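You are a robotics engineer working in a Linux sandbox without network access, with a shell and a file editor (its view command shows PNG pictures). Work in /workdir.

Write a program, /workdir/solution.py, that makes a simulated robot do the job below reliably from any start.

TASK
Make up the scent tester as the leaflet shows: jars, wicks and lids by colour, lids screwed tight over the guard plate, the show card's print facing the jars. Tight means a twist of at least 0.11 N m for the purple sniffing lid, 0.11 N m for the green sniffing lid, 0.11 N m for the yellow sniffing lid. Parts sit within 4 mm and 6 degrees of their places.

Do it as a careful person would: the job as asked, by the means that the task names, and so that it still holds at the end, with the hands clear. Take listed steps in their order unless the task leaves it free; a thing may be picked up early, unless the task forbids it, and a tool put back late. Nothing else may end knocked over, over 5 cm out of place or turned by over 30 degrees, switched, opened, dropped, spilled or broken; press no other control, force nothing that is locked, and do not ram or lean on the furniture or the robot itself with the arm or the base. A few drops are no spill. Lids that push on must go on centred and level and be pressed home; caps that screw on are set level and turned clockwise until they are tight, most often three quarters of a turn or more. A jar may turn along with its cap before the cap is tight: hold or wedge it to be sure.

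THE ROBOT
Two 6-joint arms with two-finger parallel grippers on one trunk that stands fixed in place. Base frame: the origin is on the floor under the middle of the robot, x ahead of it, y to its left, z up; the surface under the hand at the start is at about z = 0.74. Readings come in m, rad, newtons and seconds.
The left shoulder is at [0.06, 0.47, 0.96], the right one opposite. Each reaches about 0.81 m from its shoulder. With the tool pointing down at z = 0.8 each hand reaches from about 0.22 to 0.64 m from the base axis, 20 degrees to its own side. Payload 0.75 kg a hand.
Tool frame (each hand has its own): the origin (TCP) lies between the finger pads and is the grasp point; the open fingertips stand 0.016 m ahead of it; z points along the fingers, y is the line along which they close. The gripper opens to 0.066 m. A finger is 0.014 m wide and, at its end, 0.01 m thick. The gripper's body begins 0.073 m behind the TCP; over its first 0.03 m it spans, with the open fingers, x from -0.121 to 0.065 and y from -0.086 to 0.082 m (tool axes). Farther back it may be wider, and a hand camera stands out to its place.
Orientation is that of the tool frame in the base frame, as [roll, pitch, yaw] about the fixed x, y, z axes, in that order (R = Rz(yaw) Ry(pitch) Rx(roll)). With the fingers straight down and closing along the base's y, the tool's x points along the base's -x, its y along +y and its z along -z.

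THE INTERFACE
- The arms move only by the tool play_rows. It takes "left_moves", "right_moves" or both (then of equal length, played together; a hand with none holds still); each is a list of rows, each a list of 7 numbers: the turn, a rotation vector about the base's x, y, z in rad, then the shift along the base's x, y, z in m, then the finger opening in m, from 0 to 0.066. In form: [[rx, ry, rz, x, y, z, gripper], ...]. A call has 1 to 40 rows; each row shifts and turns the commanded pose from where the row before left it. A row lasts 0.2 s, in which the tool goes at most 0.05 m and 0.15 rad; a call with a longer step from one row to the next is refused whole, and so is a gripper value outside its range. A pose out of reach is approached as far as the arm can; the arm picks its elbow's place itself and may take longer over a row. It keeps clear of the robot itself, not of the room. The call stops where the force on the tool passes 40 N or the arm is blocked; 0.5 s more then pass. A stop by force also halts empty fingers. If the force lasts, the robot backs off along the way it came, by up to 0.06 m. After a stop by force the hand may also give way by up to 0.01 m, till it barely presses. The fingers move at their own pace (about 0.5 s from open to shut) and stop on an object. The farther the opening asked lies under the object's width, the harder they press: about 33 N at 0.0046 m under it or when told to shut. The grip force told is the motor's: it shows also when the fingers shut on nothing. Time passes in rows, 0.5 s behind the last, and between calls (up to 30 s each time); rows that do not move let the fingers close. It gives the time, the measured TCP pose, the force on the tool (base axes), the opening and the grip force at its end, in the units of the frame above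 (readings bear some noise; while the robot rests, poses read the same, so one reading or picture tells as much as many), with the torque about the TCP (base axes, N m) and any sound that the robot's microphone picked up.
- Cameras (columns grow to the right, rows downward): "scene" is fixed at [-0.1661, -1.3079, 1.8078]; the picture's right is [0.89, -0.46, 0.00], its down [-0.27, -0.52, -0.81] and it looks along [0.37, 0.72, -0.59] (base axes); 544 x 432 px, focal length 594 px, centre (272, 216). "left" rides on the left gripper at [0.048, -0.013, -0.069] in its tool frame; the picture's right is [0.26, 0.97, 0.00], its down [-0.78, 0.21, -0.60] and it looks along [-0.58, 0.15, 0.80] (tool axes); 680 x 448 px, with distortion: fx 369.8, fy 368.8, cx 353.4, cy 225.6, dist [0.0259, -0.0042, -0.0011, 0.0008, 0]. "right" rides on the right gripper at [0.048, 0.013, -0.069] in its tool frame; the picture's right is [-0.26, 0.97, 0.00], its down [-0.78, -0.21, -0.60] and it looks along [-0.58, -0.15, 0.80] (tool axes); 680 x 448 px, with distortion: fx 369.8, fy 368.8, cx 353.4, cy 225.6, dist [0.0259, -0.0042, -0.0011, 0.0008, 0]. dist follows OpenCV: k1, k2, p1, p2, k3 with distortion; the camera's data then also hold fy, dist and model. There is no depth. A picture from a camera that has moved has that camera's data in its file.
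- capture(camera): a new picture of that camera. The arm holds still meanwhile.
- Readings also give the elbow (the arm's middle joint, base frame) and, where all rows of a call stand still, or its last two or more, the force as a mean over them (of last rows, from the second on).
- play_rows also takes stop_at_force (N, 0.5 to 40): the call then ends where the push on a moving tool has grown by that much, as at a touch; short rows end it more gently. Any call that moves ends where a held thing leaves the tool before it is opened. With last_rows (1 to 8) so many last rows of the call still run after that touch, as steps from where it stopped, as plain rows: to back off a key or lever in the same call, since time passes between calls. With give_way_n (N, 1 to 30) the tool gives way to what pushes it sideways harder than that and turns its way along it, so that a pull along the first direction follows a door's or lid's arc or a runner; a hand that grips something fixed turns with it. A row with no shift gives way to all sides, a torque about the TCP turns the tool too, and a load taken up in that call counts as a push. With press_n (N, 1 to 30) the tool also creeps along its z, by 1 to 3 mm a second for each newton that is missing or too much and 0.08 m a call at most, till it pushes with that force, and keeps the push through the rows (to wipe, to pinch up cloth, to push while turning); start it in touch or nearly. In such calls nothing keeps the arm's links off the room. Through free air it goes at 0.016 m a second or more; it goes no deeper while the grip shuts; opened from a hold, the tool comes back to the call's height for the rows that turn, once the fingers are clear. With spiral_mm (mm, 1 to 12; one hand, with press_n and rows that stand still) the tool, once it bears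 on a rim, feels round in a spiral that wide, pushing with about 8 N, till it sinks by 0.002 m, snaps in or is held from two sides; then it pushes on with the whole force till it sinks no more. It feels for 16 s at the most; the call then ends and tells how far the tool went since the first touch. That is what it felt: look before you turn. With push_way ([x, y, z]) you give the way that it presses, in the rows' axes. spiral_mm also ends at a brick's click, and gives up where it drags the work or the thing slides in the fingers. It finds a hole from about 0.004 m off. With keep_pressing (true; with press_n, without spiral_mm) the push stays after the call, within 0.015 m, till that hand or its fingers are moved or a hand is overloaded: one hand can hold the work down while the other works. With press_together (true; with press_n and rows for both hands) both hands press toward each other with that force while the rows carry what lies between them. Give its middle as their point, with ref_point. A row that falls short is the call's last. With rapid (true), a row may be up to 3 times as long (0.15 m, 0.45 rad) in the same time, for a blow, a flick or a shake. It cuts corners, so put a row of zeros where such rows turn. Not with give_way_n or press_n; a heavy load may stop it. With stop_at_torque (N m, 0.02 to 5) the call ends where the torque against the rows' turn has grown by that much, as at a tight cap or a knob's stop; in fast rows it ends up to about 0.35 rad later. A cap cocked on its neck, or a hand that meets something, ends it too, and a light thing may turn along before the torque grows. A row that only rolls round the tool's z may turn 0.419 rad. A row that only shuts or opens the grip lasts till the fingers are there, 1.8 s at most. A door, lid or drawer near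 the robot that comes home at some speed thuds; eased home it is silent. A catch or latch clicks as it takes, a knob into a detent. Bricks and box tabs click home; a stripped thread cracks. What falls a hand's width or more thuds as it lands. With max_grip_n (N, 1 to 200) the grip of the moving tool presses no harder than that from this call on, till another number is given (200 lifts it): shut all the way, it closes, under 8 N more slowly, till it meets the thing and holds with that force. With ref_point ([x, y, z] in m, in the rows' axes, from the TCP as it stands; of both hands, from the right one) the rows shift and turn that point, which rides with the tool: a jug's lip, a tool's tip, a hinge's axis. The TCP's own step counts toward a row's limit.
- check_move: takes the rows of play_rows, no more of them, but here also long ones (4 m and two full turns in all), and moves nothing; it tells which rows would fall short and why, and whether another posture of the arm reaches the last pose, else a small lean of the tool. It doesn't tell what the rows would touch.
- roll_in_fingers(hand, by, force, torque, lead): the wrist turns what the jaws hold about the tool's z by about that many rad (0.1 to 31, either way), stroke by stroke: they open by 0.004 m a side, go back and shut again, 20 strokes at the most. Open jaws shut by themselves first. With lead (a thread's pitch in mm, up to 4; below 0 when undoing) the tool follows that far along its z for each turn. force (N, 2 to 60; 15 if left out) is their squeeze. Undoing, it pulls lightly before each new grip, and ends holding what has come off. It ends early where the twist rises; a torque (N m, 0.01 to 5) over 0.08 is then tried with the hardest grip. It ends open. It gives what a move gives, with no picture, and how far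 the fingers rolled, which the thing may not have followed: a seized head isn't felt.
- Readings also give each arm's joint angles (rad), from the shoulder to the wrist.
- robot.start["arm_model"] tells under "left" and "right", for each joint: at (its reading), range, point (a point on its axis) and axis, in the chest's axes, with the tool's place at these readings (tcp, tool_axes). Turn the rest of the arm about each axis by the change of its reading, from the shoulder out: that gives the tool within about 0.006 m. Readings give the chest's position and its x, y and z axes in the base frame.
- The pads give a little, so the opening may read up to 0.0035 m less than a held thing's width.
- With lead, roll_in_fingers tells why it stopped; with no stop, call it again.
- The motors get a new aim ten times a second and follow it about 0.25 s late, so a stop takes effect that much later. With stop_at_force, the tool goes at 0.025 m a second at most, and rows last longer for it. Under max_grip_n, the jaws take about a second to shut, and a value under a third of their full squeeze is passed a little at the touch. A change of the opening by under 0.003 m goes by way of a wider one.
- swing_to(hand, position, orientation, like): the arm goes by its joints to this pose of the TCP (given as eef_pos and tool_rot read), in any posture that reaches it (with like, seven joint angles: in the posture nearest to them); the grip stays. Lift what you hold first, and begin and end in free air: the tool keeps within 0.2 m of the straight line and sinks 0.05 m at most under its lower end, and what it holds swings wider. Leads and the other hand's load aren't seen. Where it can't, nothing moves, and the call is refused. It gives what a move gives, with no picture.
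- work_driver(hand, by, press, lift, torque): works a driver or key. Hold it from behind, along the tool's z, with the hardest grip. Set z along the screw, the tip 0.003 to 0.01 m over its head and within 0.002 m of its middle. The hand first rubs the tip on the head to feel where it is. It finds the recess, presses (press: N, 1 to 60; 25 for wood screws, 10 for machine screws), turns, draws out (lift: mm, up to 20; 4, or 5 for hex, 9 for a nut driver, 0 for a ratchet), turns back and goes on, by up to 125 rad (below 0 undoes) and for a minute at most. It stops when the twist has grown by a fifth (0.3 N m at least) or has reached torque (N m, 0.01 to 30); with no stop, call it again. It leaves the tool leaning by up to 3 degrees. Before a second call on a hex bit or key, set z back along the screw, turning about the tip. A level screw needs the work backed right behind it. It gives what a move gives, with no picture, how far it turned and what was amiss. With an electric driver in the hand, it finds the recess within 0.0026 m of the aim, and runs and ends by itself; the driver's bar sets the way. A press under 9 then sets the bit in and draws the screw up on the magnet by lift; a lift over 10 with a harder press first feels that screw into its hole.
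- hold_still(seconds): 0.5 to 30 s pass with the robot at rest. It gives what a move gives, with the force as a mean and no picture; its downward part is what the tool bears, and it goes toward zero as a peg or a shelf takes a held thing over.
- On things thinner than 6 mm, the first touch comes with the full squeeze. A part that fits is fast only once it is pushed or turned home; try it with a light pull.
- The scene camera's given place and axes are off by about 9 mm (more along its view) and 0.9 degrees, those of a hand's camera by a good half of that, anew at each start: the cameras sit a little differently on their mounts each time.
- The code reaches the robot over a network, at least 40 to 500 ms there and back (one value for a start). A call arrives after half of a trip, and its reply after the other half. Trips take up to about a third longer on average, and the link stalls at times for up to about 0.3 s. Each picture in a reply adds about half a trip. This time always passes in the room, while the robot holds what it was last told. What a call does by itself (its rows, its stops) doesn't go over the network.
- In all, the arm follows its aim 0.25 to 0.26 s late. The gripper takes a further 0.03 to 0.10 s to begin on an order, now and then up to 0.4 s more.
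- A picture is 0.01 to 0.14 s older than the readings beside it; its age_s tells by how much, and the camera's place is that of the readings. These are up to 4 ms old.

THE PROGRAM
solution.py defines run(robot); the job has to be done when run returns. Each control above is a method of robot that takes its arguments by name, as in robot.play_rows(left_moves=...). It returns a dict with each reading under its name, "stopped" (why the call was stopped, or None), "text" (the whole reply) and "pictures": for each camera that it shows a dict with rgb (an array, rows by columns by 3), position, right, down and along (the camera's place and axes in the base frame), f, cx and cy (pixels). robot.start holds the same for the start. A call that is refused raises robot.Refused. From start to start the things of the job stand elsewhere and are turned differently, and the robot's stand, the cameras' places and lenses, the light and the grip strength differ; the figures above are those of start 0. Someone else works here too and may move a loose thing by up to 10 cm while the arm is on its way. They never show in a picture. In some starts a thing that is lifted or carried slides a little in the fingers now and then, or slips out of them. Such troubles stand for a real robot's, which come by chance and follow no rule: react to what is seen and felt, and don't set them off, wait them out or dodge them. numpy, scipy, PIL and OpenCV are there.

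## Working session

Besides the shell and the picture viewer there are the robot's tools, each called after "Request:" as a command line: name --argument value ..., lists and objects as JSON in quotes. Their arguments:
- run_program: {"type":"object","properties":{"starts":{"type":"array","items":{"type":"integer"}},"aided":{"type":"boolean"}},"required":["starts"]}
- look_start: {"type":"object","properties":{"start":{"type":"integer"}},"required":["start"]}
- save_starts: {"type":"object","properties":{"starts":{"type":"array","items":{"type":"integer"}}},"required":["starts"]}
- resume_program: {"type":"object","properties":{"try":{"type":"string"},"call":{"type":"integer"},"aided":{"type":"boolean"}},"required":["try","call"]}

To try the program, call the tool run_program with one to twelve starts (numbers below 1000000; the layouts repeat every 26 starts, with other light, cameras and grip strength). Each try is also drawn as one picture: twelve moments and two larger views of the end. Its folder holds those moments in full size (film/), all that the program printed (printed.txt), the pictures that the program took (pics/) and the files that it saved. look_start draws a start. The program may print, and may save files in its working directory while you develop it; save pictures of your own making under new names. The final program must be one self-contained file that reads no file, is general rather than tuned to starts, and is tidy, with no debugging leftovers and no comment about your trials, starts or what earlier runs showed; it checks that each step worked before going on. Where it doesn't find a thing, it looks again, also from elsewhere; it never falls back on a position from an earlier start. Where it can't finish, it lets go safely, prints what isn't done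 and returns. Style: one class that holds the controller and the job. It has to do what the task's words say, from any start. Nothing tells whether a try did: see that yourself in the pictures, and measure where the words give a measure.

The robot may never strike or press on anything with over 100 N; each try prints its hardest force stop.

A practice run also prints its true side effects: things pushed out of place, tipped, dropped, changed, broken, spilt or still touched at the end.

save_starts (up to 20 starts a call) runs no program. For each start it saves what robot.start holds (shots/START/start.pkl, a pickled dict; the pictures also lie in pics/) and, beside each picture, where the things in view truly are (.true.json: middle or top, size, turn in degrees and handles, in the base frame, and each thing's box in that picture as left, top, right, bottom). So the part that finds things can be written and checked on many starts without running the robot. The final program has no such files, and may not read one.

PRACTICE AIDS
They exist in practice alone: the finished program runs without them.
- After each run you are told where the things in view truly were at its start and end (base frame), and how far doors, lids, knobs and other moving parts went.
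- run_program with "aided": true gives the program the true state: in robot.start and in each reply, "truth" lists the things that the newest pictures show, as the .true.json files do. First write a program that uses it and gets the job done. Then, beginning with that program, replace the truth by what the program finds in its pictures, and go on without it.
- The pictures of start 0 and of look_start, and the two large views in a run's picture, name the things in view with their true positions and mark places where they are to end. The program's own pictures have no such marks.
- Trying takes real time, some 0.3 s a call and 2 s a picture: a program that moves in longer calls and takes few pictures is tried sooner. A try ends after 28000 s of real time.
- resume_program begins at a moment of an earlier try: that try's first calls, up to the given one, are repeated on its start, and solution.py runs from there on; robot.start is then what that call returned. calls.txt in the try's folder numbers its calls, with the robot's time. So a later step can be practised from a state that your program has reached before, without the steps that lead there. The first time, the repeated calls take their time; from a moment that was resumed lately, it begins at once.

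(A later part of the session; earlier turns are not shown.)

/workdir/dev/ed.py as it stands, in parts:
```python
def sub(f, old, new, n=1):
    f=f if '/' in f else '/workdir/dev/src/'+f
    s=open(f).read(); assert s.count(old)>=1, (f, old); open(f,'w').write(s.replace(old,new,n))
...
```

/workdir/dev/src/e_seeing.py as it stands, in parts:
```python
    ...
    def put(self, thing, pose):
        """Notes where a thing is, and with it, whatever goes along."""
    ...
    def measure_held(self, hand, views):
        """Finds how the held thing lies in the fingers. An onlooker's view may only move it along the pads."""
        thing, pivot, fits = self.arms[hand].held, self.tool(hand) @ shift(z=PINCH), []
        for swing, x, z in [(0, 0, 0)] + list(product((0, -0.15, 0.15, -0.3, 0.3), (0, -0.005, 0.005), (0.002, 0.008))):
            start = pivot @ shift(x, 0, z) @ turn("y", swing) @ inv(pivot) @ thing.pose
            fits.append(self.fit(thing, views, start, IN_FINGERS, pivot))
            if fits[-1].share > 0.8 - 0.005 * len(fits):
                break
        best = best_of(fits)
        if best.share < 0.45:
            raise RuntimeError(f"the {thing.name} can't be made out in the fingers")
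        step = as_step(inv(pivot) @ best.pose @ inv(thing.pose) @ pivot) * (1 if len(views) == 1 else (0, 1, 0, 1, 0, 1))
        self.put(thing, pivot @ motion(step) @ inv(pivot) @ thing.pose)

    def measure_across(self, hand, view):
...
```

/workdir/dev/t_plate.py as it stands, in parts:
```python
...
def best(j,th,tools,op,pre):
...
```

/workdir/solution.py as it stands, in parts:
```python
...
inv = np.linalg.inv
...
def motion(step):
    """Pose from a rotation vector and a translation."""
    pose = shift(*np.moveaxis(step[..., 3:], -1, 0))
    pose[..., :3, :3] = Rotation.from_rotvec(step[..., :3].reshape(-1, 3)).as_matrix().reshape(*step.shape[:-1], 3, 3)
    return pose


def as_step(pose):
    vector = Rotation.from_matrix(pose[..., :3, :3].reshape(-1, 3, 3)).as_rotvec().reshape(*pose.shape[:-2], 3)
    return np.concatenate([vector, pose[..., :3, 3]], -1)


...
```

```bash
cd /workdir/dev; python3 - <<'E'
from ed import sub
sub('src/e_seeing.py','''        step = as_step(inv(pivot) @ best.pose @ inv(thing.pose) @ pivot) * (1 if len(views) == 1 else (0, 1, 0, 1, 0, 1))
        self.put(thing, pivot @ motion(step) @ inv(pivot) @ thing.pose)
''','''        taken = np.ones(6) if len(views) == 1 else np.array([0, 1, 0, 1, 0, 1])
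        step = taken * as_step(inv(pivot) @ best.pose @ inv(thing.pose) @ pivot)
        self.put(thing, pivot @ motion(step) @ inv(pivot) @ thing.pose)
''')
E
awk 'length>120 {print FILENAME": "FNR}' src/*.py; cat ed.py; cat hooks.py; cat build.py; python3 build.py hooks.py; wc -l ../solution.py; cat src/g_plan.py
```

```text
def sub(f, old, new, n=1):
    f=f if '/' in f else '/workdir/dev/src/'+f
    s=open(f).read(); assert s.count(old)>=1, (f, old); open(f,'w').write(s.replace(old,new,n))
def between(f, a, b, new):
    f=f if '/' in f else '/workdir/dev/src/'+f
    s=open(f).read(); i=s.index(a); j=s.index(b,i) if b else len(s); open(f,'w').write(s[:i]+new+s[j:])
import pickle, time, os, traceback
np.set_printoptions(linewidth=220, formatter={'float': lambda v: '%6.2f' % v})
LOG = open('log.txt', 'w', buffering=1)
def log(*a): print(*a, file=LOG)
class Counting:
    def __init__(s, robot): s.r = robot; s.start = robot.start; s.Refused = robot.Refused; s.n = 0; s.pics = 0; s.clock = 0; s.truth = {}; s.tr(robot.start)
    def tr(s, d):
        t = d.get('truth', []); t = t['things'] if isinstance(t, dict) else t
        for x in t: s.truth[x['name']] = x
    def __getattr__(s, k):
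        def f(**kw):
            s.n += 1; d = getattr(s.r, k)(**kw); s.clock = d.get('clock', s.clock); s.tr(d)
            if k == 'capture': s.pics += 1
            if d.get('stopped'): log('   STOP', s.n, d['stopped'])
            if 'sound' in d.get('text', '').lower() or 'heard' in d.get('text', '').lower(): log('   SOUND', s.n, [l for l in d['text'].split('\n') if 'sound' in l.lower() or 'heard' in l.lower()])
            return d
        return f
def st(v): return 'r[%5.1f %5.1f %5.1f] t[%6.1f %6.1f %6.1f]' % (*(v[:3] / DEG), *(v[3:] / MM))
def wrap(name, after):
    f = getattr(ScentTester, name, None)
    if f is None: return
    def g(self, *a, **k):
        pre = {n: t.pose for n, t in self.things.items()}
        try: r = f(self, *a, **k)
        except RuntimeError as e:
            if not getattr(e, 'seen', 0): log('!!', self.robot.n, 'p%d' % self.robot.pics, name, e, getattr(self, 'first', '')); e.seen = 1
            raise
        except Exception as e:
            if not getattr(e, 'seen', 0): log('!! Error', self.robot.n, traceback.format_exc()); e.seen = 1
            raise
        m = after(self, r, pre, *a, **k)
        if m: log('%4d p%-3d %6.1f %s %s' % (self.robot.n, self.robot.pics, self.robot.clock, name, m))
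        return r
    setattr(ScentTester, name, g)
def _fit(s, r, pre, t, views, *a, **k):
    s.last = r; s.nfit = getattr(s, 'nfit', 0) + 1
    if s.nfit == 1: s.first = ''
    if s.nfit <= 2: s.first += '[%s %.2f/%d]' % (t.name, r.share, r.expected)
def _look(s, r, pre, hand):
    s.view = r; s.nfit = 0
    os.makedirs('v', exist_ok=True)
    pickle.dump(dict(hand=hand, camera=r.camera, joints=r.joints, focal=r.focal, centre=r.centre, distortion=r.distortion, arms={h: {k: (v.name if k == 'held' and v else v) for k, v in vars(a).items()} for h, a in s.arms.items()}, poses=pre, seats={n: t.seat for n, t in s.things.items()}, n=s.robot.n), open('v/%03d.pkl' % s.robot.pics, 'wb'))
def lastfit(s): return 'share %.2f met %d n%d' % (s.last.share, s.last.met, s.nfit)
def fm(s, h): return 'F%s M%s' % (np.array(s.reply[h + '_force']), np.array(s.reply[h + '_moment']))
PLAYS = []
def _play(s, r, pre, h, aims, **k):
    a = s.arms[h]
    if len(aims): PLAYS.append((s.robot.n, h, aims[-1], a.joints, a.held.kind if a.held else None, a.bias))
def _follow(s, r, pre, h, W, pace=0.04, free=True):
    PLAYS[-1] += (W[-1], free, len(W))
def _wt(s, r, pre, h):
    lid = [t for t in s.parts if t.kind == 'lid' and not t.tight][0]; p = apply(inv(s.base.pose @ lid.home), apply(s.tool(h), [(0, 0, PINCH)]))[0] / MM
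    return '%.2f turned %.1f g %.0f p %s' % (r, lid.turned, s.reply[h + '_finger_force'], p.round(1))
def tilt(T): return np.arcsin(-T[2, 0]) / DEG
wrap('fit', _fit); wrap('look', _look); wrap('play', _play); wrap('follow', _follow); wrap('wrist_torque', _wt)
wrap('see_base', lambda s, r, pre, h, w: '%s %s %s' % (h, bool(r), lastfit(s) if hasattr(s, 'last') else ''))
wrap('solve_calibration', lambda s, r, pre, x: str(r) if len(r) in (8, 16) or r.max() > 8 else '')
wrap('locate', lambda s, r, pre, t, *a: '%s %s %s' % (t.name, r, '' if t.pose is None else '%s %.0f up %.1f' % (t.pose[:3, 3] / MM, heading(t.pose) / DEG, t.pose[2, 2])))
wrap('sight', lambda s, r, pre, t, *a: '%s %s %s%s' % (t.name, lastfit(s), st(difference(t.pose, pre[t.name])), '' if t.seat is None else ' seat ' + st(as_step(inv(t.home) @ t.seat @ turn('z', -heading(t.seat))))))
wrap('measure_held', lambda s, r, pre, h, v: '%s %s %s' % (s.arms[h].held.name, lastfit(s), st(as_step(inv(s.tool(h) @ shift(z=PINCH)) @ s.arms[h].held.pose @ inv(pre[s.arms[h].held.name]) @ s.tool(h) @ shift(z=PINCH)))))
wrap('settle', lambda s, r, pre, h, g, p, *a, **k: st(s.error(h, g, p)))
wrap('slide', lambda s, r, pre, h, g, **k: '%s Fz %.0f' % (st(s.error(h, g)), s.reply[h + '_force'][2]))
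wrap('travel', lambda s, r, pre, h, g: '%s %s q%s' % (h, st(s.error(h, g)), s.arms[h].joints))
wrap('fingers', lambda s, r, pre, h, w, *a: '%.1f -> %.1f %.1fN' % (w / MM, s.arms[h].opening / MM, s.reply[h + '_finger_force']))
wrap('lower', lambda s, r, pre, h, home: '%s %s %.1f' % (s.arms[h].held.name, r, s.height_over(h, home) / MM))
wrap('plan', lambda s, r, pre, t: '======== %s %s cost %.1f %s ' % (t.name, r.hand, r.cost, 'direct' if r.stop is None else 'table' if r.taker is None else 'air') + ('held' if r.grasp is None else 'tilt %.0f w %.0f sq %s' % (tilt(t.grasps.held[r.grasp]), t.grasps.width[r.grasp] / MM, t.grasps.square[r.grasp])))
def _where(s, h, home):
    a = s.arms[h]; e = -s.error(h, home, a.grip[:3, 3])[3:] / MM; e[2] -= a.held.guide / MM; return '(%.1f %.1f %.1f)' % tuple(e)
_sink0, _jig0 = ScentTester.sink, ScentTester.jiggle
def _jig(s, h, home): s.trail.append(_where(s, h, home)); _jig0(s, h, home)
def _sink(s, h, home, height, limit):
    s.trail = []; r = _sink0(s, h, home, height, limit); t = s.arms[h].held
    log('%4d p%-3d %6.1f sink %s to %.0f %s n=%d %s' % (s.robot.n, s.robot.pics, s.robot.clock, t.name, (height - t.guide) / MM, r, len(s.trail), ' '.join(s.trail + [_where(s, h, home)]))); return r
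ScentTester.sink, ScentTester.jiggle = _sink, _jig
wrap('anchor', lambda s, r, pre, h: '%s %s %s' % (h, r, ((s.arms[h].aim + lags(s.arms[h].joints)[0] - s.arms[h].joints) * 1e3)))
wrap('plan_stroke', lambda s, r, pre, t: '======== %s %s n %d tilt %.0f' % (t.name, r[0], len(r[1]), tilt(r[1][0])))
def _adv(s, r, pre, part):
    pickle.dump(PLAYS, open('plays.pkl', 'wb')); pickle.dump(dump(s), open('ck_%04d.pkl' % s.robot.n, 'wb'))
    return 'CK %s done %s cpu %.0f' % (part.name, s.is_done(part), time.process_time())
wrap('advance', _adv); wrap('locate_fallen', lambda s, r, pre, t, *v: '%s %s %s' % (t.name, t.seat is not None and st(as_step(t.seat)), lastfit(s))); wrap('recover', lambda s, r, pre: 'ok'); wrap('calibrate', lambda s, r, pre: _adv(s, r, pre, s.parts[0]))
def dump(s): return dict(table_top=s.table_top, n=s.robot.n, pics=s.robot.pics, arms={h: {k: (v.name if k == 'held' and v else v) for k, v in vars(a).items()} for h, a in s.arms.items()}, poses={n: t.pose for n, t in s.things.items()}, seats={n: t.seat for n, t in s.things.items()}, extra={n: {k: v for k, v in vars(t).items() if k in ('turned', 'tight')} for n, t in s.things.items()})
def save(s, tag):
    pickle.dump(dump(s), open('ck_%s.pkl' % tag.replace(' ', '_'), 'wb')); log('CHECKPOINT', tag, s.robot.n)
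def load(robot, f):
    c = pickle.load(open('/workdir/runs/' + f, 'rb'))
    start = robot.start; robot.start = pickle.load(open('/workdir/shots/0/start.pkl', 'rb')); s = ScentTester(robot); robot.start = start
    for n, t in s.things.items():
        t.pose, t.seat = c['poses'].get(n), c['seats'].get(n); vars(t).update({k: v for k, v in c.get('extra', {}).get(n, {}).items() if k in ('turned', 'tight')})
    for h, a in c['arms'].items(): vars(s.arms[h]).update(a)
    for a in s.arms.values():
        a.held = s.things[a.held] if a.held else None
        if hasattr(a, 'sag'): a.aim = a.aim + a.sag
    s.unsurveyed = False; s.calibrated = True; s.table_top = c.get('table_top', s.table_top)
    robot.n = c['n']; s.play('left', [], rest=1); return s
def finish(s):
    s.run()
def guarded(robot, f):
    try: f()
    except Exception: log(traceback.format_exc()); print(traceback.format_exc()[-400:])
    pickle.dump(PLAYS, open('plays.pkl', 'wb')); print(robot.n, 'calls', robot.pics, 'pics', 'cpu %.0f' % time.process_time())
def run(robot):
    robot = Counting(robot); guarded(robot, ScentTester(robot).run)
import glob,sys
def source(): return ''.join(open(f).read() for f in sorted(glob.glob('/workdir/dev/src/[a-z]_*.py')))
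if __name__=='__main__':
    open('/workdir/solution.py','w').write(source()+''.join('\n'+open(f).read() for f in sys.argv[1:]))
2007 ../solution.py

    # ------------------------------------------------------------ planning

    def hand_cloud(self, hand):
        return apply(self.tool(hand), hand_points(round(self.arms[hand].opening, 3))[:, :3])

    def droop(self, hand):
        """How far a corner of a card that is held off its middle would sink if it swung in the fingers."""
        arm = self.arms[hand]
        return 1.2 * abs((inv(arm.grip) @ shift(z=PINCH))[0, 3]) if arm.held.kind == "card" else 0.0

    def moving_points(self, hand):
        """Points all over a hand and its load, in the tool's frame, each with the room that it needs."""
        arm = self.arms[hand]
        points = hand_points(round(max(arm.opening, arm.width), 3))
        if arm.held:
            form = arm.held.shape
            load = apply(arm.grip, np.vstack([form.corners[::1 + len(form.corners) // 40], form.edges.point[::12]]))
            if self.droop(hand) > 5 * MM:
                load = np.vstack([load, load - self.droop(hand) * self.tool(hand)[2, :3]])
            points = np.vstack([points, np.c_[load, np.zeros(len(load))]])
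        return points

    def gaps(self, tools, points, ignored, other_hand=None):
        """For each tool pose, the room between its points and the table, each thing and the other hand."""
        cloud, margin = apply(tools, points[:, :3]), 0.045
        obstacles = [(apply(thing.pose, thing.shape.corners),
                      partial(clearance, pose=thing.pose, pieces=thing.shape.pieces)) for thing in self.others(ignored)]
        if other_hand is not None:
            obstacles.append((other_hand, lambda near: cKDTree(other_hand).query(near)[0] - 0.012))
        gaps = np.full((len(tools), len(obstacles) + 1), margin - points[:, 3].max())
        gaps[:, 0] = (cloud[..., 2] - TABLE - points[:, 3]).min(1)
        lowest, highest = cloud.min(0), cloud.max(0)
        for column, (corners, distance) in enumerate(obstacles, 1):
            low, high = corners.min(0) - margin, corners.max(0) + margin
            some = np.flatnonzero(((highest > low) & (lowest < high)).all(1))
            rows, near = np.nonzero(((cloud[:, some] > low) & (cloud[:, some] < high)).all(2))
            if len(rows):
                np.minimum.at(gaps[:, column], rows, distance(cloud[rows, some[near]]) - points[some[near], 3])
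        return gaps

    def strain(self, hand, tools):
        """How awkward tool poses are for an arm; infinite where it can't reach them."""
        joints = self.joints_for(hand, tools)
        margin = joint_margin(joints)
        twist = 0.12 * joints[..., 3] ** 2 + 0.06 * joints[..., 5] ** 2
        return np.where(margin > 0, 0.12 / (abs(margin) + 0.04) + twist, np.inf)

    def grasp_cost(self, hand, thing, tools, opening):
        """The cost of holding a thing with these tool poses, with the ways there and away."""
        cost = self.strain(hand, tools)
        for away in (backed_off(tools), shift(z=thing.guide + 1.5 * HOVER) @ tools):
            excess = (-joint_margin(self.joints_for(hand, away))).clip(0)
            cost += np.where(excess < 0.07, (excess / 0.025) ** 2, np.inf)
        rows = np.flatnonzero(np.isfinite(cost))
        for part in np.array_split(rows, len(rows) // 200 + 1) if len(rows) else []:
            gaps = np.minimum(*(self.gaps(backed_off(tools[part], back), hand_points(round(opening, 3)), thing)
                                for back in (0, 0.6 * BACK_OFF)))
            crowding = ((0.011 - gaps[:, 1:]).clip(0) / 0.006) ** 2
            cost[part] += np.where(gaps.min(1) > 0.5 * MM, crowding.sum(1), np.inf)
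        return cost

    def holds(self, hand, thing):
        """The ways in which a hand can hold a thing: a row of tool poses for each family of grasps."""
        table = thing.grasps
        first = table.members[:, 0]
        return Record(hand=hand, tools=table.held[table.members], opening=table.opening[first],
                      cost=table.cost[first], grasp=first)

    def present_hold(self, hand):
        arm = self.arms[hand]
        return Record(hand=hand, tools=arm.held.shape.alike[None] @ inv(arm.grip),
                      opening=np.array([arm.opening + 0.012]), cost=np.zeros(1), grasp=[None])

    def picks(self, hand, thing):
        """The holds, each with its best grasp on the thing as it lies, and that one's cost."""
        table, holds = thing.grasps, self.holds(hand, thing)
        pose = shift(z=max(TABLE - apply(thing.pose, thing.shape.corners)[:, 2].min(), 0)) @ thing.pose
        tools = pose @ table.pick
        failures = sum(norm(difference(tools, tried) * (1, 1, 1, 15, 15, 15), axis=1) < 0.35 for tried in thing.tried)
        cost = table.cost + 1.5 * failures ** 2
        for opening in set(table.opening):
            rows = table.opening == opening
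            cost[rows] += self.grasp_cost(hand, thing, tools[rows], opening)
        order = np.lexsort((cost, table.family))
        holds.grasp = order[np.unique(table.family[order], return_index=True)[1]]
        holds.cost = cost[holds.grasp]
        return holds

    def holding_costs(self, thing, pose, holds):
        """What each tool pose of the holds costs on the thing at a pose."""
        cost = np.full(holds.tools.shape[:2], np.inf)
        for opening in set(holds.opening):
            rows = (holds.opening == opening) & np.isfinite(holds.cost)
            if rows.any():
                tools = pose @ holds.tools[rows].reshape(-1, 4, 4)
                cost[rows] = self.grasp_cost(holds.hand, thing, tools, opening).reshape(-1, cost.shape[1])
        return cost

    def placing_costs(self, thing, holds):
        """The same at a part's place, where the camera should look down on the base.

        A lid needs room for a first twist, and the card goes in best when it is held by its middle."""
        goal = self.goal(thing)
        cost = self.holding_costs(thing, goal, holds)
        if thing.kind == "lid":
            cost += np.minimum(np.roll(cost, 2, 1), 5)
        if thing.kind == "card":
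            cost += ((holds.tools @ shift(z=PINCH))[..., 0, 3] / 0.022) ** 2
        cameras = shift(z=thing.guide + HOVER) @ goal @ holds.tools @ self.arms[holds.hand].mount
        x, y, z = np.moveaxis(apply(inv(cameras) @ self.base.pose, self.base.shape.edges.point[::8]), -1, 0)
        shown = ((abs(x) < 0.85 * z) & (y > -0.58 * z) & (y < -0.28 * z)).sum(-1)
        return cost + BLIND * (1 - shown / 25).clip(0) + 20 * (0.6 + holds.tools[..., 2, 2]).clip(0)

    @staticmethod
    def cheapest(legs, price):
        """The plan that goes straight, with the hold that costs least once price is added."""
        options = [(holds.cost + price(holds).min(1), holds) for holds in legs]
        costs, holds = min(options, key=lambda option: option[0].min())
        return Record(cost=costs.min(), hand=holds.hand, grasp=holds.grasp[costs.argmin()], stop=None, taker=None)

    def free_places(self, thing, lying=False):
        """Places on the table where a thing can be set down between two holds, and how cramped each is."""
        form, step = thing.shape, 0.04 if lying else 0.02
        yaws = np.arange(0, 2 * np.pi / (1 if lying else form.symmetry), np.pi / (12 if thing.kind == "plate" else 6))
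        x, y, yaw = grid(np.arange(0.3, 0.7, step), np.arange(-0.4, 0.4, step), yaws)
        poses = shift(x, y, TABLE) @ turn("z", yaw) @ (thing.rests[1] if lying else np.eye(4))
        sides = ConvexHull(np.vstack([self.table_top, apply(self.base.pose, self.base.shape.corners)[:, :2]])).equations
        corners = apply(poses, form.corners[::1 + len(form.corners) // 40])[..., :2]
        beyond = (corners @ sides[:, :2].T + sides[:, 2]).max((1, 2))
        poses, beyond = poses[beyond < 0.015], beyond[beyond < 0.015]
        points = apply(poses, form.edges.point[::4])
        room = np.min([clearance(points, other.pose, other.shape.pieces).min(1) for other in self.others(thing)], 0)
        cramped = 20 * (0.045 - room).clip(0) + 150 * (0.02 - room).clip(0) + 100 * beyond.clip(0)
        return poses[room > 0.009], cramped[room > 0.009]

    def plan_by_table(self, thing, firsts, seconds, best, lying=False):
        """Improves on the best plan, if it can, by a stop on the table between a first and a second hold."""
        stops, cramped = self.free_places(thing, lying)
        least = cramped + DETOUR
        for legs in (firsts, seconds) if len(stops) else ():
            costs = [holds.cost + self.strain(holds.hand, stops[:, None, None] @ holds.tools).min(2) for holds in legs]
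            least = least + np.hstack(costs).min(1)
        for count, stop in enumerate(np.argsort(least)[:120]):
            if best.cost <= least[stop] + 0.05 * count:
                break
            price = partial(self.holding_costs, thing, stops[stop])
            plan, onward = self.cheapest(firsts, price), self.cheapest(seconds, price)
            plan.cost, plan.stop = plan.cost + onward.cost + cramped[stop] + DETOUR, stops[stop]
            best = min(best, plan, key=lambda plan: plan.cost)
        return best

    def shared_room(self, thing, giving, taking):
        """The room that two hands leave each other as one comes to a thing and the other leaves it."""
        points, distances = hand_points(OPEN), np.array([[0], [BACK_OFF / 2], [BACK_OFF]])
        return min(self.gaps(backed_off(moving, distances), points, thing, apply(still, points[:, :3])).min()
                   for moving, still in ((giving, taking), (taking, giving)))

    def plan_by_air(self, thing, firsts, seconds, best):
        """Improves on the best plan, if it can, by passing the thing from one hand to the other."""
        x, y, z, yaw = grid((0.36, 0.42), (-0.06, 0, 0.06), (0.12, 0.17), np.arange(0, 2 * np.pi, np.pi / 6))
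        stops = shift(x, y, TABLE + z) @ turn("z", yaw)
        low = 40 * (0.18 - z)
        for giver in firsts:
            taker = next(holds for holds in seconds if holds.hand != giver.hand)
            giving, taking = (holds.cost + self.strain(holds.hand, stops[:, None] @ holds.tools[:, 0])
                              for holds in (giver, taker))
            costs = giving[:, :, None] + taking[:, None] + low[:, None, None] + DETOUR
            wrists = [apply(holds.tools[:, 0], [(0, 0, -0.07)])[:, 0] for holds in (giver, taker)]
            totals = np.where(norm(wrists[0][:, None] - wrists[1], axis=2) > 0.125, costs.min(0), np.inf)
            for given, taken in zip(*np.unravel_index(totals.argsort(None)[:1500], totals.shape)):
                if totals[given, taken] >= best.cost:
                    break
                stop = stops[costs[:, given, taken].argmin()]
                tool = stop @ taker.tools[taken]
                room = self.shared_room(thing, stop @ giver.tools[given, 0], tool[0])
                cost = totals[given, taken] + (max(0.03 - room, 0) / 0.01) ** 2
                if room > 0.01 and cost < best.cost and np.isfinite(self.grasp_cost(taker.hand, thing, tool, OPEN)[0]):
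                    best = Record(cost=cost, hand=giver.hand, grasp=giver.grasp[given], stop=stop,
                                  taker=taker.grasp[taken])
        return best

    def plan(self, thing):
        """The hand and the grasp that take a part home, or to a stop on its way where it is grasped anew.

        A toppled part may first have to be laid down another way round, and the card to be passed there and back.
        With no way at all, the cost is infinite."""
        holder = self.holder_of(thing)
        firsts = [self.present_hold(holder)] if holder else [self.picks(hand, thing) for hand in HANDS]
        seconds = [self.holds(hand, thing) for hand in HANDS]
        for holds in seconds:
            holds.cost = holds.cost + self.placing_costs(thing, holds).min(1)
        best = self.cheapest(firsts, partial(self.placing_costs, thing))
        best.cost += thing.misses ** 2 if holder else 0
        if best.cost > sum(min(holds.cost.min() for holds in legs) for legs in (firsts, seconds)) + DETOUR + 1:
            if thing.kind != "card":
                best = self.plan_by_table(thing, firsts, seconds, best)
            if thing.kind == "card" or thing.kind == "plate" and best.cost > 8 * DETOUR:
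                best = self.plan_by_air(thing, firsts, seconds, best)
        if np.isinf(best.cost) and thing.kind == "card":
            best = self.plan_by_air(thing, firsts, [self.holds(hand, thing) for hand in HANDS], best)
        if np.isinf(best.cost) and len(thing.rests) > 1:
            for holds in seconds:
                holds.cost = np.where(holds.tools[:, 0, 2, 2] < -0.55, np.minimum(holds.cost, 4 * DETOUR), holds.cost)
            best = self.plan_by_table(thing, firsts, seconds, best, lying=True)
        return best

    def plan_stroke(self, lid):
        """The hand that best turns a lid, and its tool poses through one clockwise stroke, from the lid's foot."""
        options = []
        for hand, tilt in product(HANDS, TILTS[(TILTS >= 0) & (TILTS < 0.7)]):
            azimuths = azimuth_from(hand, lid.pose[:3, 3]) + np.arange(2.5, -2.55, -0.1)
            stroke = shift(z=(10.5 + 3 * np.sin(tilt)) * MM) @ pointing_down(azimuths, tilt) @ shift(z=-PINCH)
            cost = self.grasp_cost(hand, lid, shift(*(self.base.pose @ lid.home)[:3, 3]) @ stroke, 0.056)
            bounds = np.flatnonzero(np.diff(np.r_[0, cost < 1.6, 0])).reshape(-1, 2)
            options += [(40 / (end - start - 1) + (tilt / 0.45) ** 2 + cost[start:end].mean(), hand, stroke[start:end])
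                        for start, end in bounds if end - start > 5]
        if not options:
            raise RuntimeError(f"no hand has room to turn the {lid.name}")
        return min(options, key=lambda option: option[0])[1:]

    def plan_onlooker(self, hand, thing, descent=0.0):
        """A tool pose from which a free hand sees the face of a thing that the other one is to lower by a descent."""
        target, other = thing.pose[:3, 3] + (0.015 - descent) * UP, self.hand_cloud(OTHER[hand])
        tools = self.viewpoints(hand, target, (0.24, 0.28, 0.32))
        tools = tools[self.gaps(tools, hand_points(OPEN), None, np.vstack([other, other - descent * UP])).min(1) > 0.03]
        if not len(tools):
            raise RuntimeError(f"the {hand} hand has no room to look at the {thing.name}")
        sight = (tools @ self.arms[hand].mount)[:, :3, 3] - target
        distance = norm(sight, axis=1)
        facing = sight @ thing.pose[:3, :3] @ thing.shape.face / distance
        merit = np.minimum(abs(facing), 0.6) + 0.1 * (facing > 0) - abs(sight[:, 2] / distance - 0.65) - 1.5 * distance
        return tools[(merit - 0.1 * self.strain(hand, tools)).argmax()]
```

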